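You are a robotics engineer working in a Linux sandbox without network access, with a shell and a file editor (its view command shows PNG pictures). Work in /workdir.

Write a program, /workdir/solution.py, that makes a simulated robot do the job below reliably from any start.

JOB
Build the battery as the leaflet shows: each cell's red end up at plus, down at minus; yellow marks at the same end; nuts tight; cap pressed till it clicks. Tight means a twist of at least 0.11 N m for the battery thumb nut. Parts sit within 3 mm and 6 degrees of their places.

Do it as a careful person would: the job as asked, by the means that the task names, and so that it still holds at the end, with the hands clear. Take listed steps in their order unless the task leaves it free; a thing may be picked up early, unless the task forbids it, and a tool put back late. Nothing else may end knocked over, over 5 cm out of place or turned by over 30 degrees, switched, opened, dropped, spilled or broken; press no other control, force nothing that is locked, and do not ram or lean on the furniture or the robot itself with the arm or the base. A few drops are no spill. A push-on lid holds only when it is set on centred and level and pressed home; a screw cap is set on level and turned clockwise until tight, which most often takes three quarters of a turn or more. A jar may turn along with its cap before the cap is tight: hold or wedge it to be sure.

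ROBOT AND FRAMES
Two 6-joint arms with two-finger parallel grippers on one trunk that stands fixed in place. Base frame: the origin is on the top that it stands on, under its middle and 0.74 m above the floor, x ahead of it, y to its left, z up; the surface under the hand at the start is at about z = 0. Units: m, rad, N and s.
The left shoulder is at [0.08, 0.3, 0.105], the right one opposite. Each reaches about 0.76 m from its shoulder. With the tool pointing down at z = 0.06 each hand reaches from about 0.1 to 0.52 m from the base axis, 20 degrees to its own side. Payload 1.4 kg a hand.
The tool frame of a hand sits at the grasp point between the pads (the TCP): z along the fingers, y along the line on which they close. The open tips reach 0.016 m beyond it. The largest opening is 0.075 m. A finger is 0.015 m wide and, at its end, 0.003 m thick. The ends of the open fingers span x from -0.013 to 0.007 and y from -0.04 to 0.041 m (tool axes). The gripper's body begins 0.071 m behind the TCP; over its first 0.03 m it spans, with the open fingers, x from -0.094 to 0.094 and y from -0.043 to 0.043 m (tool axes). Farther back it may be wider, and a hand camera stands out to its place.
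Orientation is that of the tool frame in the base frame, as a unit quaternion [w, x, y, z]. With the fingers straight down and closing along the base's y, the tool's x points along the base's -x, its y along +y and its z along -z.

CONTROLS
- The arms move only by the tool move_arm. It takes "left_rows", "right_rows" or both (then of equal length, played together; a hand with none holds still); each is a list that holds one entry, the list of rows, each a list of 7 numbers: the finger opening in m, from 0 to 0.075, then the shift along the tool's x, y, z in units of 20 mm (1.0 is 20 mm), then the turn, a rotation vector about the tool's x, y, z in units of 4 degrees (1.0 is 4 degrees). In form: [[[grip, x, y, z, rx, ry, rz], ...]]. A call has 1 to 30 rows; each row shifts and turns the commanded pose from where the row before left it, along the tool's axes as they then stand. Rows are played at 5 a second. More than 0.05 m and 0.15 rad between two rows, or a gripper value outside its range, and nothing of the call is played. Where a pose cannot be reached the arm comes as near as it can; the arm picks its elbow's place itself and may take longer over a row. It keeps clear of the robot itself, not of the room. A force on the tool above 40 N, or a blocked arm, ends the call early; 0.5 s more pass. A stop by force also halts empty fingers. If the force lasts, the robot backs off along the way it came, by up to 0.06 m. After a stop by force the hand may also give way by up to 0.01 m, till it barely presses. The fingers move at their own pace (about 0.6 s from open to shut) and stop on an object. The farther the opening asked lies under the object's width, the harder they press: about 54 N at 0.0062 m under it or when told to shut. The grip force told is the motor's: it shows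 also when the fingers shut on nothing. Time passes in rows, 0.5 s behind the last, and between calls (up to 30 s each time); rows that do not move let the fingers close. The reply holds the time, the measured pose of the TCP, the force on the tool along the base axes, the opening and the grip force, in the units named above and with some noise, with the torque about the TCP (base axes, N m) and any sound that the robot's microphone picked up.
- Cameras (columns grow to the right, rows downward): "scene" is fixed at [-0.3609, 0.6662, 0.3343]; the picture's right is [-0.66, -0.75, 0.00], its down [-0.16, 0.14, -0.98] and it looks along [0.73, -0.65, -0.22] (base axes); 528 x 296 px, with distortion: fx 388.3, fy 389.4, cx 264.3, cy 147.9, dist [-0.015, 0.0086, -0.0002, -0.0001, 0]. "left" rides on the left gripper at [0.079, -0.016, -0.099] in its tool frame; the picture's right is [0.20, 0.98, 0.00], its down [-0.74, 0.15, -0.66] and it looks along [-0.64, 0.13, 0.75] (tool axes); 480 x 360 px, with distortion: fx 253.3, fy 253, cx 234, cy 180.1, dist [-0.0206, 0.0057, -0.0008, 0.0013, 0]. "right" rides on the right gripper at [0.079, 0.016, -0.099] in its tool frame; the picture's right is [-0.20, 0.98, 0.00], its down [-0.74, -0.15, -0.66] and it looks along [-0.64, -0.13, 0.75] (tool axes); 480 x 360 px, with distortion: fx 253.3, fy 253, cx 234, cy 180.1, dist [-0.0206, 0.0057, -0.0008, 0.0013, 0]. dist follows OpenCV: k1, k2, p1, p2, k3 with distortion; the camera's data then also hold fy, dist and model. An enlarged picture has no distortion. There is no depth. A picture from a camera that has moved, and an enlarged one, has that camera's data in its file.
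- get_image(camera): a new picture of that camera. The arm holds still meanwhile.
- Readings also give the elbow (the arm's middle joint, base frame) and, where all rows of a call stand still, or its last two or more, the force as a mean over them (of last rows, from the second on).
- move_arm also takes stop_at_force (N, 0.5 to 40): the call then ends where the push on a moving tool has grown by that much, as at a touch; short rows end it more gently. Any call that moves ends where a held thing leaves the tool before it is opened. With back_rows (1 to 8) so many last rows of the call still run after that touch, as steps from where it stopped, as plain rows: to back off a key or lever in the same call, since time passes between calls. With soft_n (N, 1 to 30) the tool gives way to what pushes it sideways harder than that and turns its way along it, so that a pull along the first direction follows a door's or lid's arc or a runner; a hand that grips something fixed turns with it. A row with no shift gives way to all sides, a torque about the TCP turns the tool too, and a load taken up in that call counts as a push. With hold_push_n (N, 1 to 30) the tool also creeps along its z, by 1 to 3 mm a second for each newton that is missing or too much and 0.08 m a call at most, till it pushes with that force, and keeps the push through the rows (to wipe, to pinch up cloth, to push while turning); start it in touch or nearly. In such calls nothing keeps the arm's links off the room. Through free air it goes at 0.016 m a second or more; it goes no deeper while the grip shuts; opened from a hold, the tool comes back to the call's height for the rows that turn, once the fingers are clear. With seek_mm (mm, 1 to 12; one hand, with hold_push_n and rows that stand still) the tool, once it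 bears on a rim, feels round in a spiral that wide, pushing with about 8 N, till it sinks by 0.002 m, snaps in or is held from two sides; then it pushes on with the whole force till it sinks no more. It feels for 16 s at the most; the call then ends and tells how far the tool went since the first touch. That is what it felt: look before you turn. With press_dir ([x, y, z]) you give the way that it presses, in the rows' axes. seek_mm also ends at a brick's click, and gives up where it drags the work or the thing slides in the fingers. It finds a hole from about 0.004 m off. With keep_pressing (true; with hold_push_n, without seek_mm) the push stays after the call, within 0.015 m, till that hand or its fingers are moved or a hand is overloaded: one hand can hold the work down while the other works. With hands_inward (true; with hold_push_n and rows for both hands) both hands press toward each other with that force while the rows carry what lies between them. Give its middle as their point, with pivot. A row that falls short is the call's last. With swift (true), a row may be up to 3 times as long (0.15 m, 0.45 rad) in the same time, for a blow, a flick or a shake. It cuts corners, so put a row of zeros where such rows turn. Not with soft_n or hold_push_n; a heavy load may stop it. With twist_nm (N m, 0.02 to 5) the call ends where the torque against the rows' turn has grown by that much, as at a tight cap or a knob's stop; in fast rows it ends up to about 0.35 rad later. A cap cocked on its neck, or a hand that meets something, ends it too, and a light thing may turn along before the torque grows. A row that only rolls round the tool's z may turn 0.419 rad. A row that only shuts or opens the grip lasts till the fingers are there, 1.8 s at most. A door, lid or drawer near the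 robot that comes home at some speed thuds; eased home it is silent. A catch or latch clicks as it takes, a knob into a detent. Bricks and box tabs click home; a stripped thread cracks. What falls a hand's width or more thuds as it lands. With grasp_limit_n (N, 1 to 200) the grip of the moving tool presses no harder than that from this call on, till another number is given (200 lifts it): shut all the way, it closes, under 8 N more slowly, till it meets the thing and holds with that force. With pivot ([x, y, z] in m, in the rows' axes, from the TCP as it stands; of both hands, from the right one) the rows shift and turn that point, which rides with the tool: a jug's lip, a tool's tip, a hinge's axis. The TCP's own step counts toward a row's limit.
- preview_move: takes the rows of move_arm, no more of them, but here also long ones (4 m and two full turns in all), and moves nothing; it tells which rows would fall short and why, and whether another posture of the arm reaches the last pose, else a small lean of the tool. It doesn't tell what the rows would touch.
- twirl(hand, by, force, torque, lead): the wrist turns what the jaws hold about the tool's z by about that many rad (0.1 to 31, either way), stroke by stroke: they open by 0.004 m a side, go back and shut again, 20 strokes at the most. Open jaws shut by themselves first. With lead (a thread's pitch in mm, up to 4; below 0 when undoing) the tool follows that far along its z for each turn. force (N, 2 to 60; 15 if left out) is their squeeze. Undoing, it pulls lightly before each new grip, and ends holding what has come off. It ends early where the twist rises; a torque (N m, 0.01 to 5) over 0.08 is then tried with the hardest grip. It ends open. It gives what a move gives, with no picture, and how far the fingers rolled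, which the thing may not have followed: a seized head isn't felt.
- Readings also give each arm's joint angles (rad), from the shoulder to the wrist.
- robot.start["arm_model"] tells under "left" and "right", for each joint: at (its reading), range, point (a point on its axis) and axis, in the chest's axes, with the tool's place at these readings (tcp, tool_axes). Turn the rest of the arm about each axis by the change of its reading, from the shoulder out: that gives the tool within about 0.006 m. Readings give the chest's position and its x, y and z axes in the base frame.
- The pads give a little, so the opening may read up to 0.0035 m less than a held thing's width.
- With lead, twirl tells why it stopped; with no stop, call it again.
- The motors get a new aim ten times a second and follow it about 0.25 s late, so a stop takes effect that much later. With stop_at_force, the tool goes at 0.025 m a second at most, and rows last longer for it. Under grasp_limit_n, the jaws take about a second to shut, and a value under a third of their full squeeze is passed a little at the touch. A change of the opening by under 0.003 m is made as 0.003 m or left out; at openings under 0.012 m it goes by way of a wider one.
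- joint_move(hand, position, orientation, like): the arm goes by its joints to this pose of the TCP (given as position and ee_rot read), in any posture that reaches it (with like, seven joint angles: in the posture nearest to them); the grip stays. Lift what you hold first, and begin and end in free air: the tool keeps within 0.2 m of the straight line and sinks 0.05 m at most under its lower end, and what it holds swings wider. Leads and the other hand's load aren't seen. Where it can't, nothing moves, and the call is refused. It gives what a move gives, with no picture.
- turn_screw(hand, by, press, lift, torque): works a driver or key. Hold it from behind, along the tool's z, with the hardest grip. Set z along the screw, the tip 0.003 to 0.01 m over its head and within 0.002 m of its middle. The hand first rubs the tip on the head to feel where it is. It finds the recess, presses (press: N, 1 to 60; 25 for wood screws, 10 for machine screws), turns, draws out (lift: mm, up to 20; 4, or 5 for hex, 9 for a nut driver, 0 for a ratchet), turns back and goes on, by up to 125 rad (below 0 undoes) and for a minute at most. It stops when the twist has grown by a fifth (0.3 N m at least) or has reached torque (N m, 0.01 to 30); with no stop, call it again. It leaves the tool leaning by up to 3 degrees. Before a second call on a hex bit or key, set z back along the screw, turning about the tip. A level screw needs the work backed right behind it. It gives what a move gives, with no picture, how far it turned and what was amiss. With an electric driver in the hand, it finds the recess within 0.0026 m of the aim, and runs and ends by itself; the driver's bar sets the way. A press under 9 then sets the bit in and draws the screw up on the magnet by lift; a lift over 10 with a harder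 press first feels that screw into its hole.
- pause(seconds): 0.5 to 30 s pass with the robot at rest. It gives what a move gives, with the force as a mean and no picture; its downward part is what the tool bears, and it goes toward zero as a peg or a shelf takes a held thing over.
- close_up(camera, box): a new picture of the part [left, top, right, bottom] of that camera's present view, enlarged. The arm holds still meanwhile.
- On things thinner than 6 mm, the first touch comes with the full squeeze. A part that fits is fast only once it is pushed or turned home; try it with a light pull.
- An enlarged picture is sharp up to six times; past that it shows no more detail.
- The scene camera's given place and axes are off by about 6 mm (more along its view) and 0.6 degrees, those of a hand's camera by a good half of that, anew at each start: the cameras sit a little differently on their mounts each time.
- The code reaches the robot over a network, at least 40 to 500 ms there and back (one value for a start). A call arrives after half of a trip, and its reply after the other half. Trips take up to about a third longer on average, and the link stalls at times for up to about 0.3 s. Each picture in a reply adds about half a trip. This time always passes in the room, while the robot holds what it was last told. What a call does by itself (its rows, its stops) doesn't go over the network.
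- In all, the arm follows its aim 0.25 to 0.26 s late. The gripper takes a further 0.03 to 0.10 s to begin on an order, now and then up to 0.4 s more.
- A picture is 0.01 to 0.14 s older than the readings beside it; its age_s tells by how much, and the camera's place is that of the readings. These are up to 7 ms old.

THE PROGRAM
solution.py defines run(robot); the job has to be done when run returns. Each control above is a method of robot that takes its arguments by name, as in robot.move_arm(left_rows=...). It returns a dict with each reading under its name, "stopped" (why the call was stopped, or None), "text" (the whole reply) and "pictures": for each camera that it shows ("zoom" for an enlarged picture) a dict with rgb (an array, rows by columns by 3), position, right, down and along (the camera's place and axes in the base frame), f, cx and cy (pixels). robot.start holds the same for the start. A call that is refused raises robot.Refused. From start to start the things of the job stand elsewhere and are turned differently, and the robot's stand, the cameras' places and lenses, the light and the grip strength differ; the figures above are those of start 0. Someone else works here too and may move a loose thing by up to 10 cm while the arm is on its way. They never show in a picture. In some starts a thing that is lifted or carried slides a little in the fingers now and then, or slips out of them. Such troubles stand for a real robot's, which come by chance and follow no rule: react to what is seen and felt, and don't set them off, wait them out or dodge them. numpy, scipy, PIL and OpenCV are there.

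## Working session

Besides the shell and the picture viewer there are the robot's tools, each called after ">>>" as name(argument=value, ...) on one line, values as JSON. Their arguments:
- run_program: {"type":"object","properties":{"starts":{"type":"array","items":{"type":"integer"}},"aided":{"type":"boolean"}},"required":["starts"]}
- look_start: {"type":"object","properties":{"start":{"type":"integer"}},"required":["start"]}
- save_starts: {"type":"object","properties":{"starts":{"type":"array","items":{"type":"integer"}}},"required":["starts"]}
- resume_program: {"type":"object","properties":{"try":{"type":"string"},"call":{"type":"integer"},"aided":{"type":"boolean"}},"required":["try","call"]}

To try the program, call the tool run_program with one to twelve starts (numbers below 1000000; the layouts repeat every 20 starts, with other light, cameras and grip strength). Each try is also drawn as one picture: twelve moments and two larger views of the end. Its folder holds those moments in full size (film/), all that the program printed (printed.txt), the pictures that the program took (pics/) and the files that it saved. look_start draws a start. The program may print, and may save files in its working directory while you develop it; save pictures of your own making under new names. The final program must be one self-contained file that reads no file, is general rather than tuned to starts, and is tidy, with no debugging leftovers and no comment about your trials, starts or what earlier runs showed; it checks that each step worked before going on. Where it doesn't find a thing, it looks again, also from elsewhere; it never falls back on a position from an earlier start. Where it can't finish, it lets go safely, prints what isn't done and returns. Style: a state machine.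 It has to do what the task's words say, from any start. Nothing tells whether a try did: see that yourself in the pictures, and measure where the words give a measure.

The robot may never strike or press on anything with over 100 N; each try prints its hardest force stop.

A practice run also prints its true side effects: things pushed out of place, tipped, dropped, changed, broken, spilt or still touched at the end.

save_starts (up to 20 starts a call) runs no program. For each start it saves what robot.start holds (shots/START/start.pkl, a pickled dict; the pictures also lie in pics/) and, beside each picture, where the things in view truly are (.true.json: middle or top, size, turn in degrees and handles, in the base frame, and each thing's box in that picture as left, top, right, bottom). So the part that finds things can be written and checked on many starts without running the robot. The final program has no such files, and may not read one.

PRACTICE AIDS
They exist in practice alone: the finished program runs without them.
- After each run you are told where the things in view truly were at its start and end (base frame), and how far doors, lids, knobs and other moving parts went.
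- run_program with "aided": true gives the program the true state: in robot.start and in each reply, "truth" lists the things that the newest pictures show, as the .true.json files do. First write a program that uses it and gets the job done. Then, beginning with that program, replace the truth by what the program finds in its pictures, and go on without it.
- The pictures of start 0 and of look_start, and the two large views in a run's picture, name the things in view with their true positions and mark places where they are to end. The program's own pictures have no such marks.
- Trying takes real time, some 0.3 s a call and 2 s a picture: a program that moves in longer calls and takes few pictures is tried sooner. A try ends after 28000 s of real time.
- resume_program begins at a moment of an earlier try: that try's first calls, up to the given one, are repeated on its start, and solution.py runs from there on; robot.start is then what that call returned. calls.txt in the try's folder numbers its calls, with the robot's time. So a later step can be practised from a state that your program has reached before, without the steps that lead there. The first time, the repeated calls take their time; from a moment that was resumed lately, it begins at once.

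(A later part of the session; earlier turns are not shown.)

```bash
cd /workdir && ls runs | tail -8 && wc -l src/* && for s in 1 10 16; do echo == $s; grep -i setback runs/047_start$s/dev.txt | cut -c1-200; done
```

```text
044_start0
045_start0
046_start1
046_start16
046_start6
047_start1
047_start10
047_start16
   114 src/s1_geom.py
   287 src/s2_shapes.py
   322 src/s3_vision.py
   347 src/s4_arm.py
   480 src/s5_room.py
   207 src/s6_plan.py
   139 src/s7_hands.py
   402 src/s8_job.py
  2298 total
== 1
== 10
  !! Setback: the left arm was kept from its goal.
  !! Setback: the left arm was kept from its goal.
  !! Setback: the left arm was stopped in row 5 (left hand): the held thing left the tool; the commanded pose is now the measured one.
  !! Setback: the top holder has slipped out of the fingers.
  !! Setback: the left arm cannot reach far enough.
== 16
  !! Setback: no way was found to bring the thumb nut to its place.
```

```bash
cd /workdir && cat src/s8_job*
```

```text
# ---------------------------------------------------------------------------------------------
# The job

class Step:
    """A part and its place on the cradle; heights are those of the part's underside.

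    The part comes by way of a spot aside of its place to the height where it enters.  A small part
    is first rested on a ledge there.  The fingers have room down to the release height.
    """

    def __init__(self, name, kind, at, seat, entry, aside, ledge=0, release=None, upturned=False):
        self.name, self.kind, self.aside, self.ledge = name, kind, np.r_[aside, 0] * MM, ledge * MM
        self.seat, self.entry, self.release = seat * MM, entry * MM, (release or seat) * MM
        self.base = frame(np.r_[at, 0] * MM)
        if upturned:
            self.base = self.base @ frame(kind.high[2] * EZ, math.pi * EX)

    def place(self, cradle, height):
        return cradle.pose @ frame(height * EZ) @ self.base


STEPS = [
    *[Step(f'cell {number + 1}', CELL, (x, y), 4, CRADLE_TOP, (0, 1.6 * y), release=17.5, upturned=not is_plus((x, y)))
      for number, (x, y) in enumerate(POCKETS)],
    Step('top holder', HOLDER, (0, 0), 67, ROD_TOP, (0, 45)),
    *[Step(f'link bar {number + 1}', BAR, (-12.5, y), 77, 81, (0, 0.75 * y), ledge=81, release=78.5)
      for number, y in enumerate((12.5, -12.5))],
    Step('terminal block', BLOCK, (22, 0), 77, 81, (13, 0), ledge=81),
    Step('cover', COVER, (0, 0), 81, 99, (0, 45)),
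    *[Step(f'thumb nut {number + 1}', NUT, (x, 0), 91, ROD_TOP, (aside, 0), ledge=91)
      for number, (x, aside) in enumerate(((ROD_X, -55), (-ROD_X, 25)))],
    Step('dust cap', CAP, (22, 0), 91, 99, (-25, 0), ledge=91)]
NUT_STEPS = [step for step in STEPS if step.kind is NUT]
THREAD_START, THREAD_PITCH = 94.4 * MM, 0.7 * MM
RUN_DOWN, LEAST_RUN, MOST_RUN = 36.3, 28.0, 60.0
FIRM_STOPS = 2
CAP_SNAP = 93 * MM
NUT_OPENING = 0.029
SEARCH_REACH = 5.5 * MM
HOVER = 0.109
DITHER = np.array([(0, 0, 0), (0, 0, 0), (1, 0, 0), (-1, 0, 0), (0, 1, 0), (0, -1, 0)]) * MM
PATIENCE = 14


class Job:
    """The state machine: each state does its work and gives the next one."""

    def __init__(self, robot):
        self.link = Link(robot)
        self.arms = self.link.arms
        self.room = Room(self.arms)
        self.eyes = Eyes(self.link, self.room)
        self.planner = Planner(self.room, self.eyes)
        self.hands = Hands(self.room, self.eyes)
        self.build = []
        self.part = self.stance = None
        self.turned, self.stops = {}, {}
        self.surveyed = self.cradle_placed = self.cradle_lost = False
        self.setbacks = self.misses = 0

    @property
    def cradle(self):
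        return self.build[0]

    @property
    def step(self):
        return STEPS[len(self.build) - 1]

    @property
    def holder(self):
        return next((arm for arm in self.arms if arm.held), None)

    def run(self, state=None):
        state = state or self.survey
        while state:
            try:
                state = state()
            except Setback as setback:
                print(f'Setback: {setback}.')
                self.setbacks += 1
                state = self.recover if self.setbacks < PATIENCE else self.give_up

    def survey(self):
        """Looks round from high up, maps the fixtures and finds the cradle."""
        for arm in self.arms:
            for swing in (arm.home[0], 35 * DEG, 75 * DEG):
                arm.follow([arm.joints, np.r_[swing, RAISED]])
                self.eyes.shoot(arm)
            arm.follow([arm.joints, arm.home])
        self.room.things = []
        self.eyes.map_fixtures()
        likely = sorted((guess for view in self.eyes.wide_views for guess in guesses(view, CRADLE, on_level)),
                        key=lambda guess: -guess[0])
        for view in self.eyes.sweep([pose[:3, 3] for _, pose in likely[:2]] or [0.3 * EX]):
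            self.build = detect(view, CRADLE, self.room.besides(), on_level, self.room.doubt)[:1]
            if self.build:
                self.room.things.append(self.cradle)
                return self.calibrate
        raise Setback('the cradle was not found')

    def calibrate(self):
        self.eyes.calibration.forget_place(self.cradle.pose)
        for arms, count, doubt in ((self.arms, 3, 0.015), (self.arms[::-1], 6, 0.005)):
            for arm in arms:
                self.eyes.calibrate(arm, self.cradle, count)
            self.eyes.map_fixtures()
            self.room.doubt = doubt
        self.eyes.refit_trays()
        self.surveyed = True
        return self.take_stock

    def take_stock(self):
        self.eyes.search([tray.middle for tray in self.room.of_kind(KIT_TRAY, CELL_TRAY)], PARTS)
        return self.choose_part

    def place_cradle(self):
        """Draws the empty cradle a little nearer if a rod stands at the edge of reach."""
        place = self.planner.handier_place(self.cradle)
        way = place and self.planner.search(self.cradle, [Place(self.cradle.pose), place], None)
        if way:
            self.surveyed = False
            try:
                self.hands.take(self.cradle, way[0])
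                self.hands.set_down(way[1])
            finally:
                self.hands.lower(way[0].arm)
            self.sight_build(way[0].arm)
        self.surveyed = self.cradle_placed = True
        return self.choose_part

    def choose_part(self):
        """Picks what is to be done next, and the loose part for it."""
        if not self.cradle_placed:
            return self.place_cradle
        if len(self.stops) < len(self.turned):
            return self.run_down
        if len(self.stops) == len(NUT_STEPS) and min(self.stops.values()) < FIRM_STOPS:
            return self.tighten
        if len(self.build) > len(STEPS):
            return self.finish
        kind = self.step.kind
        if kind in self.eyes.lacking():
            self.eyes.search([(self.part or self.cradle).middle], [kind])
        loose = [thing for thing in self.room.of_kind(kind) if thing not in self.build]
        if not loose:
            self.eyes.mirages.clear()
            raise Setback(f'no {kind.name} was found')
        up = self.step.base[:3, 2]
        self.part = min(loose, key=lambda thing: length(thing.middle - self.cradle.middle) - thing.pose[:3, 2] @ up)
        return self.take

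    def take(self):
        try:
            way = self.planner.plan(self.part, self.goal(self.step))
        except Setback:
            self.eyes.forget(self.part)
            raise
        self.hands.take(self.part, way[0])
        return self.carry

    def carry(self):
        """Brings the held part to the cradle, or sets it down where it can be taken anew."""
        way = self.planner.plan(self.part, self.goal(self.step), regrasp=self.misses % 4 == 3)
        self.stance = way[0]
        if len(way) > 1:
            self.hands.set_down(self.stance)
            self.misses += self.misses % 4 == 3
            return self.take
        arm = self.holder
        self.hands.go(arm, shifted(self.stance.tool, self.stance.place.offsets[-1]))
        self.hands.check_hold(arm)
        self.sight_build(arm)
        arm.settle(shifted(self.tool_at(self.step.entry + 9 * MM), self.aside(self.step)), 3 * MM, 2)
        return self.gauge if self.step.ledge else self.insert

    def gauge(self):
        """Rests a small part on the build, since a picture alone leaves its distance in doubt."""
        arm, step, aside = self.holder, self.step, self.aside(self.step)
        arm.glide(shifted(self.tool_at(step.ledge + 4 * MM), aside))
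        arm.sink(self.height() - step.ledge, 4, beyond=6 * MM)
        self.sight_build(arm)
        self.eyes.measure_hold(arm)
        self.eyes.gauge_hold(arm, self.height() - step.ledge)
        arm.ease()
        arm.settle(shifted(self.tool_at(step.entry + 9 * MM), aside), 3 * MM, 2)
        return self.insert

    def insert(self):
        """Lines the part up with its place and feels it in."""
        arm, step = self.holder, self.step
        arm.settle(self.tool_at(step.entry + 9 * MM), 1.5 * MM)
        if step.kind is NUT:
            self.hands.turn(arm, self.part.middle, WIND_BACK, self.build)
        arm.steer_down(self.tool_at(step.entry + 4 * MM))
        if step.kind not in (HOLDER, COVER):
            self.sight_build(arm)
        arm.steer_down(self.tool_at(step.entry + 0.5 * MM) @ frame(DITHER[self.misses % len(DITHER)]), 1.2 * MM)
        depths = {CELL: (step.release, 0), NUT: (THREAD_START, 2 * MM), CAP: (CAP_SNAP, 2 * MM)}
        depth, beyond = depths.get(step.kind, (step.seat, 3 * MM))
        if arm.sink(self.height() - depth, 4, beyond, SEARCH_REACH) > 2 * MM:
            self.miss()
        return {NUT: self.start_thread, CAP: self.press}.get(step.kind, self.release)

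    def start_thread(self):
        """Turns the nut on to its rod under a light push, and tries it with a light pull."""
        arm, step = self.holder, self.step
        self.turned[step] = self.hands.turn(arm, self.part.middle, START, self.build)[0]
        heights = []
        for rise in (0, 7 * MM):
            arm.rise(rise)
            self.sight_build(arm)
            heights.append(self.height())
        if heights[1] - heights[0] > 2 * MM:
            del self.turned[step]
            self.miss()
        arm.glide(shifted(arm.pose, -5 * MM * EZ), 2 * MM)
        return self.release

    def press(self):
        """Pushes the cap down, harder each time, till it clicks."""
        arm, clicks = self.holder, self.link.clicks
        for push in (14, 24, 34):
            joints = arm.joints
            arm.shift_push(joints, 0, push)
            arm.shift_push(joints, push, 0)
            if self.link.clicks > clicks:
                return self.release
        self.miss()

    def release(self):
        arm, step = self.holder, self.step
        self.hands.let_go(arm, self.stance.opening, 0.02)
        self.part.pose = step.place(self.cradle, self.seat(step))
        self.build.append(self.part)
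        return self.check

    def check(self):
        """Makes sure that the part that was let go sits in its place."""
        step = STEPS[len(self.build) - 2]
        if not self.is_in_place(step):
            self.build.remove(self.part)
            self.turned.pop(step, None)
            raise Setback(f'the {step.name} does not sit in its place')
        self.setbacks = self.misses = 0
        for arm in self.arms:
            arm.barred.clear()
        return self.choose_part

    def run_down(self):
        """Turns a nut till it is just short of the cover, which a single nut would tilt."""
        step = next(step for step in self.turned if step not in self.stops)
        stance, stalls = self.reach_nut(step), 0
        while self.turned[step] < RUN_DOWN and stalls < 3:
            angle, resisted = self.turn_nut(step, stance, RUN, RUN_DOWN + 0.15 - self.turned[step])
            stalls = stalls + 1 if resisted or angle < 0.3 else 0
        self.hands.let_go(stance.arm, NUT_OPENING, 0.02)
        if self.turned[step] < LEAST_RUN:
            raise Setback(f'the {step.name} does not run down')
        self.stops[step] = 0
        return self.choose_part

    def tighten(self):
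        """Turns the nuts on slowly and by turns, till each has stood fast twice running and once after the other."""
        step = min(self.stops, key=self.stops.get)
        if self.turned[step] > MOST_RUN:
            return self.give_up
        stance = self.reach_nut(step)
        resisted = self.turn_nut(step, stance, CREEP)[1]
        stops = self.stops.pop(step)
        if not resisted:
            self.stops = {other: min(count, FIRM_STOPS - 1) for other, count in self.stops.items()}
        self.stops[step] = stops + 1 if resisted else 0
        self.hands.let_go(stance.arm, NUT_OPENING, 0.02)
        return self.choose_part

    def finish(self):
        """Looks over the parts on top once more, and parks the arms."""
        astray = [step.name for step in STEPS[-4:] if not self.is_in_place(step)]
        for arm in self.arms:
            self.room.park(arm)
        print('Not in place: ' + ', '.join(astray) if astray else 'The battery is built.')

    def recover(self):
        """Gets the hands clear, and goes on from what is held and what is known."""
        if self.holder and self.step in self.turned:
            return self.release
        for arm in self.arms:
            self.hands.clear(arm)
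        if not self.surveyed:
            return self.survey
        if self.cradle_lost:
            self.eyes.find_build(self.build)
            self.cradle_lost = False
        return self.carry if self.holder else self.choose_part

    def give_up(self):
        """Sets down what is held, parks the arms and tells what is left."""
        for arm in self.arms:
            try:
                if arm.held and self.step in self.turned:
                    self.hands.let_go(arm, NUT_OPENING)
                self.hands.clear(arm)
                if arm.held:
                    self.hands.set_down(self.planner.put_aside(arm))
                self.room.park(arm)
            except Setback as setback:
                print(f'Setback: {setback}.')
        left = [step.name for step in STEPS[max(len(self.build) - 1, 0):]]
        left += [f'tightening {step.name}' for step in NUT_STEPS if self.stops.get(step, 0) < FIRM_STOPS]
        print('Not done:', ', '.join(left))

    def aside(self, step):
        """From a part's place to the spot that it comes by; a plate comes from the side of the nearer arm."""
        aside = self.cradle.pose[:3, :3] @ step.aside
        if step.kind in (HOLDER, COVER):
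            aside *= np.sign(aside @ min((arm.foot - self.cradle.middle for arm in self.arms), key=length))
        return aside

    def goal(self, step):
        rise, aside = (step.entry - step.release) * EZ, self.aside(step)
        offsets = [rise + 3 * MM * EZ, rise + 9 * MM * EZ + aside]
        if step.kind is not CELL:
            offsets.append((HOVER - step.release) * EZ + aside)
        return Place(step.place(self.cradle, step.release), 0, offsets, 8 * DEG, (2.5 * MM,))

    def seat(self, step):
        """The height at which a part that is let go comes to rest."""
        if step in self.turned:
            return max(step.seat, THREAD_START - THREAD_PITCH * self.turned[step] / (2 * math.pi))
        return step.seat

    def tool_at(self, height):
        """The tool pose that holds the part over its place."""
        place = self.part.kind.alike(self.step.place(self.cradle, height), self.part.pose)
        return place @ inverse(self.holder.hold)

    def height(self):
        return self.holder.pose[2, 3] - self.tool_at(0)[2, 3]

    def sight_build(self, arm):
        if not self.eyes.track_build(self.eyes.shoot(arm, apply(self.cradle.pose, CRADLE.corners)), self.build):
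            self.cradle_lost = True
            raise Setback('the cradle is no longer where it was')

    def is_in_place(self, step):
        """Whether a part on the build shows at its place, from where the hand is or else from elsewhere."""
        arm, part = self.stance.arm, self.build[STEPS.index(step) + 1]
        for attempt in range(3):
            if attempt:
                eye = apply(arm.pose, arm.camera[:3, 3])
                view = self.eyes.look(apply(self.cradle.pose, CRADLE.corners), self.build, near=0.24, avoid=[eye])
                arm = view.arm if view else arm
            part.pose = step.place(self.cradle, self.seat(step))
            self.sight_build(arm)
            place = part.pose
            view = self.eyes.shoot(arm, around(part.middle, part.kind.radius + 0.005))
            seen = self.eyes.refit(view, [part], frame(part.middle), spread(0.5, 1.5), spread(4, 8))
            part.pose = part.kind.alike(part.pose, place)
            strays = length(apply(part.pose, part.kind.hull) - apply(place, part.kind.hull)).max()
            tilted = part.kind in (BAR, BLOCK) and lean(inverse(place) @ part.pose) > 3.5 * DEG
            if seen and strays < 2.5 * MM and not tilted:
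                part.pose = place
                return True
        return False

    def miss(self):
        self.misses += 1
        raise Setback(f'the {self.step.name} did not go in')

    def nut_of(self, step):
        nut = self.build[STEPS.index(step) + 1]
        nut.pose = NUT.alike(step.place(self.cradle, self.seat(step)), nut.pose)
        return nut

    def reach_nut(self, step):
        """Brings an open hand over a nut that is on its rod."""
        stance = self.planner.stance_to_turn(self.nut_of(step))
        stance.arm.set_grip(NUT_OPENING)
        self.hands.go(stance.arm, backed_off(stance.tool, 0.02))
        return stance

    def turn_nut(self, step, stance, stroke, most=np.inf):
        """Takes a new grip on a nut and turns it by one stroke; gives the angle and whether it resisted."""
        arm, hold = stance.arm, inverse(stance.tool) @ stance.place.pose

        def tool(height):
            return shifted(NUT.alike(self.nut_of(step).pose, arm.pose @ hold) @ inverse(hold), height * EZ)

        arm.settle(tool(14 * MM), 2.5 * MM)
        self.hands.turn(arm, self.nut_of(step).middle, WIND_BACK, self.build)
        self.sight_build(arm)
        arm.settle(tool(7 * MM), 2 * MM, 2)
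        arm.settle(tool(0), 0.8 * MM)
        self.hands.grip(arm, self.nut_of(step), stance.width, NUT_OPENING)
        angle, resisted = self.hands.turn(arm, apply(arm.pose, hold[:3, 3]), stroke, self.build, most)
        self.turned[step] += angle
        arm.set_grip(NUT_OPENING)
        return angle, resisted


def run(robot):
    Job(robot).run()
```

```bash
cd /workdir && cat src/s7_hands.py src/s6_plan.py
```

```text
# ---------------------------------------------------------------------------------------------
# Taking things, setting them down and turning them

class Stroke:
    """A turn of the hand, under a push that keeps the work from turning along.

    It goes by legs of so many rows, each row by the pace, and ends where it meets the twist.
    """

    def __init__(self, angle, pace=0.141, leg=30, push=0, twist=5):
        self.angle, self.pace, self.leg, self.push, self.twist = angle, pace, leg, push, twist


WIND_BACK = Stroke(-4.2)
START = Stroke(4.2, twist=0.18)
RUN = Stroke(4.2, leg=5, push=20, twist=0.15)
CREEP = Stroke(1.4, 0.014, leg=20, push=25, twist=0.33)
IDLE_TWIST = 0.1
TURNED_ALONG = 6 * DEG


class Hands:
    def __init__(self, room, eyes):
        self.room, self.eyes = room, eyes

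    def go(self, arm, tool):
        (joints,), (room,), _ = arm.solve(tool)
        if room < 0:
            raise Setback(f'the {arm.side} arm cannot reach far enough')
        self.room.give_way_to(arm)
        self.room.travel(arm, joints)

    def grip(self, arm, thing, width, opening):
        arm.set_grip(0)
        if not width - 4.5 * MM < arm.gap < width + 2 * MM:
            self.let_go(arm, opening)
            raise Setback(f'the fingers missed the {thing.kind.name}')

    def take(self, thing, stance):
        """Looks at a thing from just above, grips it, lifts it and measures how it is held."""
        arm, planned = stance.arm, thing.pose
        arm.set_grip(stance.opening)
        self.go(arm, backed_off(stance.tool))
        self.eyes.track(arm, thing)
        tool = thing.kind.alike(thing.pose, planned) @ inverse(planned) @ stance.tool
        if np.any(np.abs(change(stance.tool, tool)) > spread(8, 8)):
            raise Setback(f'the {thing.kind.name} lies otherwise than was thought')
        arm.settle(backed_off(tool, 0.014), 2 * MM, 2)
        arm.glide(backed_off(tool, 0.005))
        arm.settle(tool, 0.8 * MM, 2)
        self.grip(arm, thing, stance.width, stance.opening)
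        arm.held, arm.width = thing, stance.width
        arm.hold = arm.first_hold = inverse(arm.pose) @ thing.pose
        arm.glide(shifted(arm.pose, (LIFT + 2 * MM) * EZ), 0.007)
        self.check_hold(arm)

    def feel_hold(self, arm):
        """Makes sure that a thing is still held; if it has slipped out, it is to be searched for."""
        thing = arm.held
        arm.play(arm.still(3))
        if arm.gap < 3 * MM:
            arm.held = None
            self.room.things.remove(thing)
            raise Setback(f'the {thing.kind.name} has slipped out of the fingers')

    def check_hold(self, arm):
        self.feel_hold(arm)
        self.eyes.measure_hold(arm)

    def let_go(self, arm, opening, distance=BACK_OFF):
        """Opens in two stages, so that a round thing comes to rest between the fingers, and backs off."""
        arm.ease()
        if arm.held and opening > arm.gap + 8 * MM:
            arm.set_grip(arm.gap + 4 * MM)
            arm.play(arm.still(3))
        arm.held = None
        arm.set_grip(opening)
        arm.play(arm.still(3))
        arm.settle(backed_off(arm.pose, distance), 5 * MM, 2)

    def clear(self, arm):
        """Lifts a hand straight out of the work, with what it carries but nothing else."""
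        if arm.grip == 0 and not arm.held:
            arm.set_grip(arm.gap + 0.008)
        if arm.held:
            self.feel_hold(arm)
        lowest = self.room.arm_clearance(arm, arm.joints)[1][0]
        if lowest < CLUTTER_TOP:
            arm.rise(CLUTTER_TOP + 0.01 - lowest)

    def set_down(self, stance):
        arm, thing = stance.arm, stance.arm.held
        self.go(arm, shifted(stance.tool, LIFT * EZ))
        self.check_hold(arm)
        place = thing.kind.alike(stance.place.pose, thing.pose)
        tool = place @ inverse(arm.hold)
        arm.settle(shifted(tool, 0.012 * EZ), 2 * MM, 2)
        arm.glide(shifted(tool, 0.005 * EZ))
        arm.sink(arm.pose[2, 3] - tool[2, 3], 4.5, beyond=4 * MM)
        place[:2, 3] += arm.pose[:2, 3] - tool[:2, 3]
        self.let_go(arm, stance.opening)
        thing.pose = place

    def lower(self, arm):
        """Sets what a hand may still hold straight down on the table."""
        if arm.held:
            arm.sink(apply(arm.held.pose, arm.held.kind.hull)[:, 2].min(), 4.5, beyond=4 * MM)
            self.let_go(arm, FULL_GAP)

    def turn(self, arm, axis, stroke, build, most=np.inf):
        """Turns the hand clockwise round an upright axis, as far as it can go in a stroke.

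        Gives the angle turned, and whether it met the twist or the build turned along.
        """
        start, stood = arm.pose, build[0].pose
        angle = min(stroke.angle, most)
        angles = np.linspace(0, angle, 1 + math.ceil(abs(angle) / stroke.pace))
        joints, room, _ = arm.solve(turned_about(axis, angles) @ start)
        free = (room > JOINT_MARGIN) & (self.room.arm_clearance(arm, joints, build)[0] > 0.004).all(1)
        count = np.argmin(np.r_[free[1:], False])
        commands = arm.pushing(joints, stroke.push)
        arm.shift_push(joints[0], 0, stroke.push)
        done, stopped, resisted = 0, None, False
        while done < count and not resisted:
            first, done = done, min(done + stroke.leg, count)
            stopped = arm.play(arm.rows_through(commands[first:done + 1]), twist_nm=stroke.twist)
            resisted = bool(stopped) or arm.twist > stroke.twist + IDLE_TWIST
            if stroke is CREEP or stroke is RUN and resisted:
                seen = self.eyes.follow_build(arm, build, axis, angles[done - first])
                resisted |= not seen or heading(inverse(build[0].pose) @ stood) > TURNED_ALONG
        if not stopped:
            arm.shift_push(joints[done], stroke.push, 0)
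        arm.ease()
        if stopped and 'torque grew' not in stopped:
            raise Setback(f'the {arm.side} arm was {stopped}')
        half = angles[done] / 2
        return half - heading(spin(half) @ arm.pose @ inverse(start)), resisted


# ---------------------------------------------------------------------------------------------
# Planning how to hold a thing, and where to set it down for a new hold

STEEPEST = 62 * DEG
BACK_OFF = 0.03
LIFT = 0.028
REGRASP_COST = 10
EASY_REACH = 0.385


class Grips:
    """The ways to hold a kind of thing: tool poses in its frame, with their widths and costs.

    Each spot gives a height on the thing's z, the axis that the fingers close along, the side
    that the hand comes from, the width held and a cost.
    """

    def __init__(self, kind, *spots):
        rows = []
        for height, closing, side, width, cost in spots:
            hand = hand_spheres((width + 3) * MM)
            for angle in np.arange(-90, 91, 15) * DEG:
                z = -side * spin(angle, closing)[:3, 2]
                for y in (closing, -closing):
                    for bite, extra in ((4.5 * MM, 0), (2 * MM, 1.5)):
                        pose = frame_of_axes(np.cross(y, z), y, z, height * MM * EZ - (TIP_Z - bite) * z)
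                        if np.all(Thing(kind, frame()).distance(apply(pose, hand[:, :3])) > hand[:, 3]):
                            rows.append((pose, width * MM, cost + extra))
        self.poses, self.widths, self.costs = (np.array(column) for column in zip(*rows))
        self.spins = spin(np.arange(0, 360, 360 / (kind.symmetry or 24)) * DEG)


GRIPS = {kind: Grips(kind, *spots) for kind, spots in {
    CRADLE: [(28, EY, 1, 58, 0)],
    CELL: [(63.5, EY, 1, 21, 0), (6.5, EY, -1, 21, 0)],
    HOLDER: [(9, EY, 1, 58, 0)],
    COVER: [(8, EY, 1, 58, 0)],
    BAR: [(9.5, EY, 1, 11, 0), (9.5, EX, 1, 26, 1)],
    BLOCK: [(19, EX, 1, 8, 0), (19, EY, 1, 16, 1), (8, EX, 1, 16, 0.5), (8, EY, 1, 42, 1)],
    NUT: [(9, EY, 1, 17.4, 0), (12, EY, 1, 17.4, 3)],
    CAP: [(9, EX, 1, 14, 0), (9, EY, 1, 22, 0.5)]}.items()}


def backed_off(tool, distance=BACK_OFF):
    return tool @ frame(-distance * EZ)


class Place:
    """Where a hand takes a thing or lets go of it.

    The thing gets there by the offsets, the last one first.  The hand may lean by up to the
    given angle there, and opens by one of the margins on each side.
    """

    def __init__(self, pose, cost=0.0, offsets=(LIFT * EZ,), steepest=STEEPEST, margins=(6 * MM, 3.5 * MM)):
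        self.pose, self.cost, self.offsets, self.steepest, self.margins = pose, cost, offsets, steepest, margins


class Stance:
    """An arm's tool pose and opening at a place."""

    def __init__(self, place, arm, tool, width, margin):
        self.place, self.arm, self.tool, self.width = place, arm, tool, width
        self.opening = min(width + 2 * margin, FULL_GAP)


class Planner:
    """Searches the graph of places and holds for the way that takes a thing to its goal."""

    def __init__(self, room, eyes):
        self.room, self.eyes, self.arms = room, eyes, room.arms
        self.recent = []

    def relays(self, thing, target, count):
        """Free places, well within the table, where the thing could be set down."""
        near, wide = (cv2.blur(self.eyes.green, (size, size)) for size in (11, 35))
        reach = np.array([length(FLOOR_GRID - arm.foot) for arm in self.arms])
        good = (near > 0.3) & (wide > 0) & (reach.min(0) > 0.17) & (reach.min(0) < 0.42) & (FLOOR_GRID[..., 0] > 0.1)
        spots, odds = FLOOR_GRID[good], np.where(reach.max(0) < 0.45, 4.0, 1.0)[good]
        places = []
        for number, rest in enumerate(thing.kind.rests if len(spots) else []):
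            chosen = spots[RANDOM.choice(len(spots), 4 * count, p=odds / odds.sum())]
            poses = frame(chosen) @ spin(RANDOM.uniform(0, 2 * math.pi, len(chosen))) @ rest
            gaps = self.room.clearance(apply(poses, thing.kind.hull), 0.0, [thing], floor=False)
            costs = REGRASP_COST + (number > 0) + 150 * np.maximum(0.03 - gaps, 0) + 5 * length(chosen - target)
            places += [Place(poses[k], costs[k]) for k in np.flatnonzero(gaps > 0.015)[:count]]
        return places

    def rate(self, arm, thing, place, tools, width, least):
        """The best of some tool poses at a place, and what its nearness to limits and things costs."""
        ways = [tools, backed_off(tools, BACK_OFF if place.steepest == STEEPEST else 0.01)]
        ways += [shifted(tools, offset) for offset in place.offsets]
        joints, room, _ = arm.solve(np.concatenate(ways))
        poses, centres, radii = arm.spheres(joints)
        links = self.room.clearance(centres[:, 1:], radii[1:], [thing])
        body = self.room.robot_clearance(arm, poses, centres, radii, parked=True)
        room, links, body = (values.reshape(len(ways), -1).min(0) for values in (room, links, body))
        best = np.inf, None
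        for number, margin in enumerate(place.margins):
            hand = hand_spheres(min(width + 2 * margin, FULL_GAP))
            points = apply(poses, hand[:, :3])
            slack = 0.03 * np.maximum(length(hand[:, :3] - TIP_Z * EZ) - 0.02, 0)
            gaps = self.room.clearance(points, hand[:, 3] + slack, [thing]).reshape(len(ways), -1).min(0)
            costs = number + 0.7 * np.maximum(3 - gaps / MM, 0) + 0.15 * np.maximum(12 - room / DEG, 0)
            costs += 0.3 * length((joints[:len(tools)] - arm.home) * JOINT_WEIGHTS)
            costs += 0.5 * np.maximum(10 - body / MM, 0)
            costs[(gaps < least) | (room < JOINT_MARGIN) | (links < 5 * MM) | (body < -0.03)] = np.inf
            if costs.min() < best[0]:
                best = costs.min(), Stance(place, arm, tools[costs.argmin()], width, margin)
        return best

    def search(self, thing, places, holder, regrasp=False, least=1.2 * MM):
        """Stances along the cheapest way from the first place, or from the hand that holds it, to the last.

        A new hold keeps the hand at the least distance from other things.
        """
        grips = GRIPS[thing.kind]
        holds = [(arm, k) for arm in self.arms for k in range(len(grips.poses))]
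        poses, widths, prices = grips.poses, grips.widths, grips.costs
        if holder:
            holds.append((holder, len(poses)))
            poses, widths = np.r_[poses, [inverse(holder.hold)]], np.r_[widths, holder.width]
            prices = np.r_[prices, 0]
        nodes = {hold: len(places) + k for k, hold in enumerate(holds)}
        costs = np.full((len(places) + len(holds),) * 2, np.inf)
        turned = (grips.spins[:, None] @ poses).reshape(-1, 4, 4)
        candidates = {}
        for number, place in enumerate(places):
            rise = place.pose[2, :3] @ turned[:, :3, :3]
            level = np.abs(rise[:, 1]) < max(0.14, np.abs(rise[:, 1]).min() + 0.01, 1.2 * abs(np.sin(2 * lean(place.pose))) / 2)
            usable = np.flatnonzero(level & (-rise[:, 2] > math.cos(place.steepest)))
            if not len(usable):
                continue
            tools, grip = place.pose @ turned[usable], usable % len(poses)
            price = prices[grip] + 2 * (1 + rise[usable, 2]) + 3 * np.abs(rise[usable, 1]) + place.cost / 2 + 0.5
            for arm in self.arms:
                near = arm.nominal_joints(inverse(arm.error(arm.home)) @ tools)[1] > -JOINT_MARGIN
                for k in np.unique(grip[near]):
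                    if (arm, k) in nodes:
                        edge, own = (number, nodes[arm, k]), near & (grip == k)
                        costs[edge] = costs[edge[::-1]] = price[own].min()
                        distance = least if k < len(grips.poses) else -1.5 * MM
                        candidates[edge] = arm, thing, place, tools[own], widths[k], distance
        if regrasp:
            costs[-1, len(places) - 1] = costs[len(places) - 1, -1] = np.inf
        start, stances = len(costs) - 1 if holder else 0, {}
        for _ in range(600):
            distances, previous = dijkstra(costs, indices=len(places) - 1, return_predecessors=True)
            if np.isinf(distances[start]):
                break
            path = [start]
            while path[-1] != len(places) - 1:
                path.append(previous[path[-1]])
            edges = [(min(pair), max(pair)) for pair in zip(path, path[1:])]
            if all(edge in stances for edge in edges):
                return [stances[edge] for edge in edges]
            for edge in set(edges) - set(stances):
                extra, stances[edge] = self.rate(*candidates[edge])
                costs[edge] = costs[edge[::-1]] = costs[edge] + extra
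        return None

    def plan(self, thing, goal, regrasp=False):
        """Stances that take a thing to its goal, from where it lies or from the hand that holds it."""
        holder = next((arm for arm in self.arms if arm.held is thing), None)
        first = [] if holder else [Place(thing.pose)]
        way = self.search(thing, first + [goal], holder, regrasp)
        if not way and self.recent:
            way = self.search(thing, first + self.recent + [goal], holder, regrasp)
        for count, least in ((30, 1.2 * MM), (100, 1.2 * MM), (60, 0.0)):
            way = way or self.search(thing, first + self.relays(thing, goal.pose[:3, 3], count) + [goal],
                                     holder, regrasp, least)
        if not way:
            raise Setback(f'no way was found to bring the {thing.kind.name} to its place')
        self.recent = [stance.place for stance in way[1::2][:None if holder else -1]]
        return way

    def handier_place(self, cradle):
        """A free place close by from which one arm reaches both rods with ease, if it does not already."""
        moves = RANDOM.uniform(-1, 1, (400, 3)) * (np.arange(400) > 0)[:, None]
        poses = frame(moves * (0.035, 0.035, 0)) @ cradle.pose @ spin(moves[:, 2] * 15 * DEG)
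        rods = apply(poses, np.outer((ROD_X, -ROD_X), EX) * MM)
        excess = np.min([length(rods - arm.foot).max(1) for arm in self.arms], axis=0) - EASY_REACH
        gaps = self.room.clearance(apply(poses, CRADLE.hull), 0.0, [cradle], floor=False)
        costs = np.maximum(excess + 0.015, 0) + 3 * np.maximum(0.025 - gaps, 0) + 0.002 * length(moves)
        return Place(poses[costs.argmin()]) if excess[0] > 0 and costs.argmin() else None

    def stance_to_turn(self, thing):
        """The best stance with the fingers straight down on a round thing."""
        grips = GRIPS[thing.kind]
        straight = np.argmin(grips.costs + grips.poses[:, 2, 2])
        tools, width = thing.pose @ grips.spins @ grips.poses[straight], grips.widths[straight]
        place = Place(thing.pose, 0, (0.02 * EZ,), 0, (3 * MM,))
        _, stance = min((self.rate(arm, thing, place, tools, width, -1 * MM) for arm in self.arms),
                        key=lambda rated: rated[0])
        if not stance:
            raise Setback(f'the {thing.kind.name} is out of reach')
        return stance

    def put_aside(self, arm):
        """A stance at which a hand can set down what it holds."""
        for place in sorted(self.relays(arm.held, arm.pose[:3, 3], 30), key=lambda place: place.cost):
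            way = self.search(arm.held, [place], arm)
            if way:
                return way[0]
        raise Setback(f'no place was found to set down the {arm.held.kind.name}')
```

```bash
cd /workdir && cat src/s4_arm.py
```

```text
# ---------------------------------------------------------------------------------------------
# The arms: kinematics, calibration and plain moves

JOINTS = [0, 1, 3, 4, 5, 6]
LINK_MASSES = np.array([1.47, 0.98, 0.47, 0.4, 0.7])
RAISED = np.array([-0.5, 1.8, 1.5, math.pi / 2, 0])
ROW_UNITS = np.r_[[0.02] * 3, [4 * DEG] * 3]
STIFFNESS = 1100
JOINT_STIFFNESS = np.array([80, 80, 80, 10, 10, 10])
SPIRAL_PITCH = 0.8 * MM

# What the calibration estimates for each arm, and how far each value is expected from zero.
OFFSETS, FLEX, PLAY, BASE, MOUNT = slice(0, 6), slice(6, 12), slice(12, 18), slice(18, 24), slice(24, 30)
ERROR_SPREAD = np.r_[np.array([2, 1, 1, 3.5, 2, 2]) * DEG, np.array([0.001, 0.15, 0.3, 0.4, 0.7, 0.001]) * DEG,
                     np.array([0.12, 0.03, 0.05, 0.05, 0.05, 0.05]) * DEG, spread((10, 8, 6), 1), spread(4, 0.4)]
PLAY_WIDTH = 0.15 * DEG


class Arm:
    """One arm.  Its poses are true ones: the readings with the calibrated errors taken out."""

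    def __init__(self, link, side):
        self.link, self.side = link, side
        start = link.reading
        model, chest = start['arm_model'][side], np.array(start['chest position'])
        self.rest = np.array(model['at'])[JOINTS]
        self.limits = np.array(model['range'])[JOINTS]
        self.points = np.array(model['point'])[JOINTS] + chest
        self.axes = unit(np.array(model['axis'])[JOINTS])
        self.tool = frame_of_axes(*model['tool_axes'], np.array(model['tcp']) + chest)
        tool, self.upright_points, axes = (a[0] for a in self.chain([0, 0, 0, 0, math.pi / 2, 0]))
        self.signs = np.sign([axes[0, 2], axes[4, 0], axes[5, 2]])
        self.wrist = np.r_[self.upright_points[5, :2], self.upright_points[4, 2]] - tool[:3, 3]
        self.wrist_length = self.upright_points[4, 2] - self.upright_points[3, 2]
        self.foot = self.points[0] * (1, 1, 0)
        picture = start['pictures'][side]
        self.lens = picture['f'], np.array([picture['cx'], picture['cy']]), np.array(picture['rgb'].shape[1::-1])
        camera = frame_of_axes(picture['right'], picture['down'], picture['along'], picture['position'])
        self.mount = inverse(self.read_pose) @ camera
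        self.errors = np.zeros(len(ERROR_SPREAD))
        self.tint = np.zeros(3, np.float32)
        self.grip = FULL_GAP
        self.trailing = self.joints
        self.home = np.r_[self.joints[0], RAISED]
        self.held = self.hold = self.first_hold = self.width = None
        self.barred = []

    @property
    def read_pose(self):
        w, x, y, z = self.link.reading[self.side + '_ee_rot']
        return frame(self.link.reading[self.side + '_position'], Rotation.from_quat([x, y, z, w]).as_rotvec())

    @property
    def joints(self):
        return np.array(self.link.reading[self.side + '_joint angles'])[JOINTS]

    @property
    def gap(self):
        return self.link.reading[self.side + '_finger_gap']

    @property
    def twist(self):
        """The torque against a clockwise turn, with the joints' friction in it."""
        return self.link.reading[self.side + '_torque'][2]

    @property
    def slack(self):
        """Where each joint stands in its play, from -1 to 1."""
        return (self.joints - self.trailing) / PLAY_WIDTH

    @property
    def pose(self):
        return self.error(self.joints, self.slack) @ self.read_pose

    @property
    def camera(self):
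        """The camera's pose in the tool frame."""
        return nudged(self.mount, self.errors[MOUNT])

    def note_reading(self):
        self.trailing = np.clip(self.trailing, self.joints - PLAY_WIDTH, self.joints + PLAY_WIDTH)
        if self.held:
            self.held.pose = self.pose @ self.hold

    def chain(self, joints):
        """Tool poses, joint points and joint axes for rows of joint angles."""
        joints = np.atleast_2d(joints)
        turns = frame(turn=(joints - self.rest)[..., None] * self.axes)
        turns[..., :3, 3] = self.points - (turns[..., :3, :3] @ self.points[..., None])[..., 0]
        pose = np.tile(np.eye(4), (len(joints), 1, 1))
        points, axes = [], []
        for k in range(6):
            points.append(apply(pose, self.points[k]))
            axes.append(pose[:, :3, :3] @ self.axes[k])
            pose = pose @ turns[:, k]
        return pose @ self.tool, np.stack(points, 1), np.stack(axes, 1)

    def nominal_joints(self, poses):
        """Joint angles for read poses, and the angle left to the nearest limit (below 0: no reach)."""
        upright = self.upright_points
        wrist = apply(poses, self.wrist) - self.foot
        swing = np.arctan2(wrist[:, 1], wrist[:, 0])
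        turn = (spin(-swing) @ poses)[:, :3, :3]
        pitch = np.arctan2(turn[:, 0, 2], turn[:, 2, 2]) % (2 * math.pi)
        side = -np.arcsin(np.clip(turn[:, 1, 2], -1, 1))
        roll = np.arctan2(turn[:, 1, 0], turn[:, 1, 1])
        out = length(wrist[:, :2]) - self.wrist_length * np.sin(pitch) - (upright[1, 0] - upright[0, 0])
        up = wrist[:, 2] - self.wrist_length * np.cos(pitch) - upright[1, 2]
        upper, fore = length(upright[2] - upright[1]), upright[3] - upright[2]
        cosine = (out ** 2 + up ** 2 - upper ** 2 - fore @ fore) / (2 * upper * length(fore))
        bend = np.arccos(np.clip(cosine, -1, 1))
        shoulder = np.arctan2(out, up) - np.arctan2(length(fore) * np.sin(bend), upper + length(fore) * cosine)
        elbow = bend - math.atan2(fore[0], fore[2])
        joints = np.c_[self.signs[0] * swing, shoulder, elbow, pitch - shoulder - elbow,
                       math.pi / 2 + self.signs[1] * side, self.signs[2] * roll]
        room = np.minimum(joints - self.limits[:, 0], self.limits[:, 1] - joints).min(1)
        return joints, np.minimum(room, bend - 0.3)

    def error(self, joints, slack=0.0, errors=None):
        """What carries the read tool pose to the true one: joint offsets, sag, play and the stand's lean."""
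        errors = self.errors if errors is None else errors
        tool, points, axes = self.chain(joints)
        centres = np.stack([points[:, 1:3].mean(1), points[:, 2:4].mean(1), points[:, 3:5].mean(1),
                            points[:, 5], apply(tool, (-0.044, 0, -0.09))], 1)
        weights = -9.8 * LINK_MASSES * (np.arange(1, 6) >= np.arange(6)[:, None])
        levers = np.cross(centres[:, None] - points[:, :, None], EZ)
        load = np.einsum('njlk,njk,jl->nj', levers, axes, weights)
        true = self.chain(joints + errors[OFFSETS] + errors[FLEX] * load + errors[PLAY] * slack)[0]
        result = nudged(frame(self.foot), errors[BASE]) @ frame(-self.foot) @ true @ inverse(tool)
        return result if np.ndim(joints) == 2 else result[0]

    def solve(self, poses):
        """Joint angles, room to the limits and the poses to command, for true poses."""
        poses = commands = np.reshape(poses, (-1, 4, 4))
        for _ in range(2):
            commands = inverse(self.error(self.nominal_joints(commands)[0])) @ poses
        return *self.nominal_joints(commands), commands

    def pushing(self, joints, push):
        """The poses to command so that the soft joints stay at their angles and the tool pushes straight down."""
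        tool, points, axes = self.chain(joints)
        levers = np.cross(axes, tool[:, None, :3, 3] - points)[..., 2]
        return self.chain(joints - np.reshape(push, (-1, 1)) * levers / JOINT_STIFFNESS)[0]

    def spheres(self, joints):
        """True tool poses, and spheres along the upper arm, forearm and wrist."""
        tool, points, _ = self.chain(joints)
        error = self.error(np.atleast_2d(joints))
        centres = [points[:, a] + t * (points[:, a + 1] - points[:, a])
                   for a, stations in ((1, (0, 0.25, 0.5, 0.75, 1)), (2, (0.25, 0.5, 0.75, 1)), (3, (1,)))
                   for t in stations]
        centres = np.stack(centres + [points[:, 5], apply(tool, self.wrist)], 1)
        return error @ tool, centres, np.array([0.05] * 5 + [0.045] * 4 + [0.05, 0.04, 0.04])

    def rows(self, start, end, step, turn):
        """Rows that shift and turn the commanded pose as from one pose straight to another."""
        way = change(start, end)
        count = max(1, math.ceil(length(way[:3]) / step), math.ceil(length(way[3:]) / turn))
        shifts = way[:3] @ frame(turn=np.outer(np.arange(count) / count, way[3:]))[:, :3, :3]
        return [[self.grip, *(np.r_[shift, way[3:]] / count / ROW_UNITS).tolist()] for shift in shifts]

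    def still(self, count=1):
        return [[self.grip] + [0.0] * 6] * count

    def rows_through(self, poses):
        return [row for start, end in zip(poses, poses[1:]) for row in self.rows(start, end, 0.04, 0.149)]

    def shift_push(self, joints, start, end):
        """Changes the downward push of a tool that bears on something at these joint angles."""
        pushes = np.linspace(start, end, 1 + math.ceil(abs(end - start) / 8))
        self.move(self.rows_through(self.pushing(np.tile(joints, (len(pushes), 1)), pushes)))

    def play(self, rows, **options):
        """Plays rows; gives the reason if they were stopped.  Poses that the robot shuns are barred."""
        goal = self.pose
        for row in rows:
            goal = nudged(goal, row[1:] * ROW_UNITS)
        for first in range(0, len(rows), 30):
            batch = {self.side + '_rows': [rows[first:first + 30]]}
            reply = self.link.call('move_arm', **batch, **options)
            if reply['stopped']:
                return reply['stopped']
            if 'out of reach' in reply['text'] and np.any(np.abs(change(self.pose, goal)) > spread(12, 8)):
                self.barred += [self.pose, goal]
                return 'kept from its goal'
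        return None

    def move(self, rows):
        stopped = self.play(rows)
        if stopped:
            raise Setback(f'the {self.side} arm was {stopped}')

    def follow(self, path):
        """Moves along straight lines in joint space."""
        rows, last = [], self.read_pose
        for start, end in zip(path, path[1:]):
            count = 1 + int(np.abs(end - start).max() / 0.02)
            poses = self.chain(np.linspace(start, end, count + 1)[1:])[0]
            for pose, after in zip(poses, [*poses[1:], None]):
                if after is None or np.any(length(change(last, after).reshape(2, 3)) > (0.04, 0.145)):
                    rows += self.rows(last, pose, 0.045, 0.148)
                    last = pose
            rows += self.still()
        self.move(rows)

    def glide(self, pose, step=0.01):
        """Moves the command in a straight line by what the tool lacks of a pose."""
        if self.solve(pose)[1][0] < 0:
            raise Setback(f'the {self.side} arm cannot reach far enough')
        self.move(self.rows(self.pose, pose, step, 0.08))

    def settle(self, pose, tolerance=1 * MM, tries=3):
        """Brings the tool to a pose in free air, as closely as friction allows."""
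        for _ in range(tries):
            self.glide(pose)
            if length(self.pose[:3, 3] - pose[:3, 3]) < tolerance:
                return

    def steer_down(self, pose, stride=2 * MM):
        """Sinks to a pose in free air by short steps; joints that keep moving take corrections best."""
        for _ in range(3 + int((self.pose[2, 3] - pose[2, 3]) / stride)):
            height = self.pose[2, 3] - pose[2, 3]
            if height < 0.7 * MM:
                return
            self.glide(shifted(pose, max(height - stride, 0) * EZ))

    def feel_round(self, reach):
        """Slides a part that bears on a rim round in a widening spiral; gives whether it has found its hole."""
        start, offset = self.pose, np.zeros(3)
        for radius in np.arange(1.5 * MM, reach, SPIRAL_PITCH):
            turns = np.linspace(0, 1, 21)[1:]
            ring = (radius + SPIRAL_PITCH * turns)[:, None] * spin(2 * math.pi * turns)[:, :3, 0]
            for arc in np.split(ring, 2):
                self.move(self.rows_through(shifted(start, np.r_[[offset], arc])))
                offset, moved = arc[-1], self.pose[:3, 3] - start[:3, 3]
                if moved[2] < -0.9 * MM:
                    self.glide(shifted(self.pose, (moved - offset) * (1, 1, 0)))
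                    return True
        self.glide(shifted(self.pose, -offset))
        return False

    def sink(self, depth, force, beyond=0.0, reach=0.0):
        """Sinks by a depth and a little beyond, or till it presses with a force; gives the depth left.

        Where it is held up early, it feels round as far as the reach.
        """
        goal, spare, searches = self.pose[2, 3] - depth, force / STIFFNESS, 3 if reach else 0
        while depth + beyond > 0.5 * MM:
            if spare > 0.8 * MM:
                stride = min(depth + beyond + 0.3 * MM, spare, 0.008)
                self.glide(shifted(self.pose, -stride * EZ), 2.5 * MM)
                spare -= stride
            elif searches and depth > 1.1 * MM:
                searches = searches - 1 if self.feel_round(reach) else 0
            else:
                break
            spare += depth - (self.pose[2, 3] - goal)
            depth = self.pose[2, 3] - goal
        return depth

    def rise(self, height):
        """Goes straight up by a height, or as far as the arm can."""
        heights = np.linspace(0, height, 12)
        room = self.solve(shifted(self.pose, np.outer(heights, EZ)))[1]
        reached = heights[np.argmin(np.r_[room[1:] > min(room[0], 0) - 2 * DEG, False])]
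        self.play(self.rows(self.pose, shifted(self.pose, reached * EZ), 6 * MM, 1))

    def ease(self):
        """Takes back a downward push."""
        for _ in range(4):
            push = self.link.reading[self.side + '_contact_force'][2]
            if push < 3:
                return
            self.move(self.rows(self.pose, shifted(self.pose, (push - 1.5) / STIFFNESS * EZ), 0.01, 1) + self.still(2))

    def set_grip(self, gap, **options):
        self.grip = float(np.clip(gap, 0, FULL_GAP))
        self.play(self.still(2), **options)


class Link:
    """The robot, with its latest readings."""

    def __init__(self, robot):
        self.robot, self.reading = robot, robot.start
        self.clicks = 0
        self.arms = [Arm(self, 'left'), Arm(self, 'right')]

    def call(self, control, **arguments):
        try:
            reply = getattr(self.robot, control)(**arguments)
        except self.robot.Refused as refusal:
            raise Setback(f'{control} was refused: {refusal}')
        self.clicks += any(sound in str(reply.get('heard')) for sound in ('click', 'snap'))
        if 'left_position' in reply:
            self.reading = reply
            for arm in self.arms:
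                arm.note_reading()
        return reply


class Calibration:
    """Kalman filter over both arms' errors and the cradle's place, fed by sightings of the cradle."""

    def __init__(self, arms):
        self.arms = arms
        self.state = np.zeros(2 * len(ERROR_SPREAD) + 3)
        self.covariance = np.diag(np.r_[ERROR_SPREAD, ERROR_SPREAD, 1, 1, 1] ** 2)

    @staticmethod
    def cradle_pose(state):
        return frame((state[-3], state[-2], 0), (0, 0, state[-1]))

    def forget_place(self, pose):
        """The cradle may have moved; the pose is where it seems to be now."""
        self.state[-3:] = *pose[:2, 3], heading(pose)
        self.covariance[-3:] = self.covariance[:, -3:] = 0
        self.covariance[-3:, -3:] = np.diag([0.1, 0.1, 0.3]) ** 2

    def update(self, view, fit):
        """Takes in one fit of the cradle, unless it disagrees with what is known."""
        arm = view.arm
        own = self.arms.index(arm) * len(ERROR_SPREAD) + np.arange(len(ERROR_SPREAD))

        def predict(state):
            errors = state[own]
            camera = arm.error(view.joints, view.slack, errors) @ view.read_pose @ nudged(arm.mount, errors[MOUNT])
            return change(fit.pivot, view.pose @ inverse(camera) @ self.cradle_pose(state) @ inverse(fit.pose) @ fit.pivot)

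        state, slopes = self.state, np.zeros((6, len(self.state)))
        for _ in range(3):
            miss = predict(state)
            for index in (*own, -3, -2, -1):
                slopes[:, index] = (predict(state + 1e-5 * (np.arange(len(state)) == index % len(state))) - miss) / 1e-5
            jitter = slopes[:, own[MOUNT]] * spread(0.3, 0.1)
            scatter = slopes @ self.covariance @ slopes.T + 2 * fit.covariance + jitter @ jitter.T
            gain = self.covariance @ slopes.T @ np.linalg.inv(scatter)
            surprise = slopes @ (state - self.state) - miss
            state = self.state + gain @ surprise
        if surprise @ np.linalg.solve(scatter, surprise) > 40:
            return False
        self.state, self.covariance = state, self.covariance - gain @ scatter @ gain.T
        for arm, errors in zip(self.arms, state[:-3].reshape(2, -1)):
            arm.errors = errors
        return True
```

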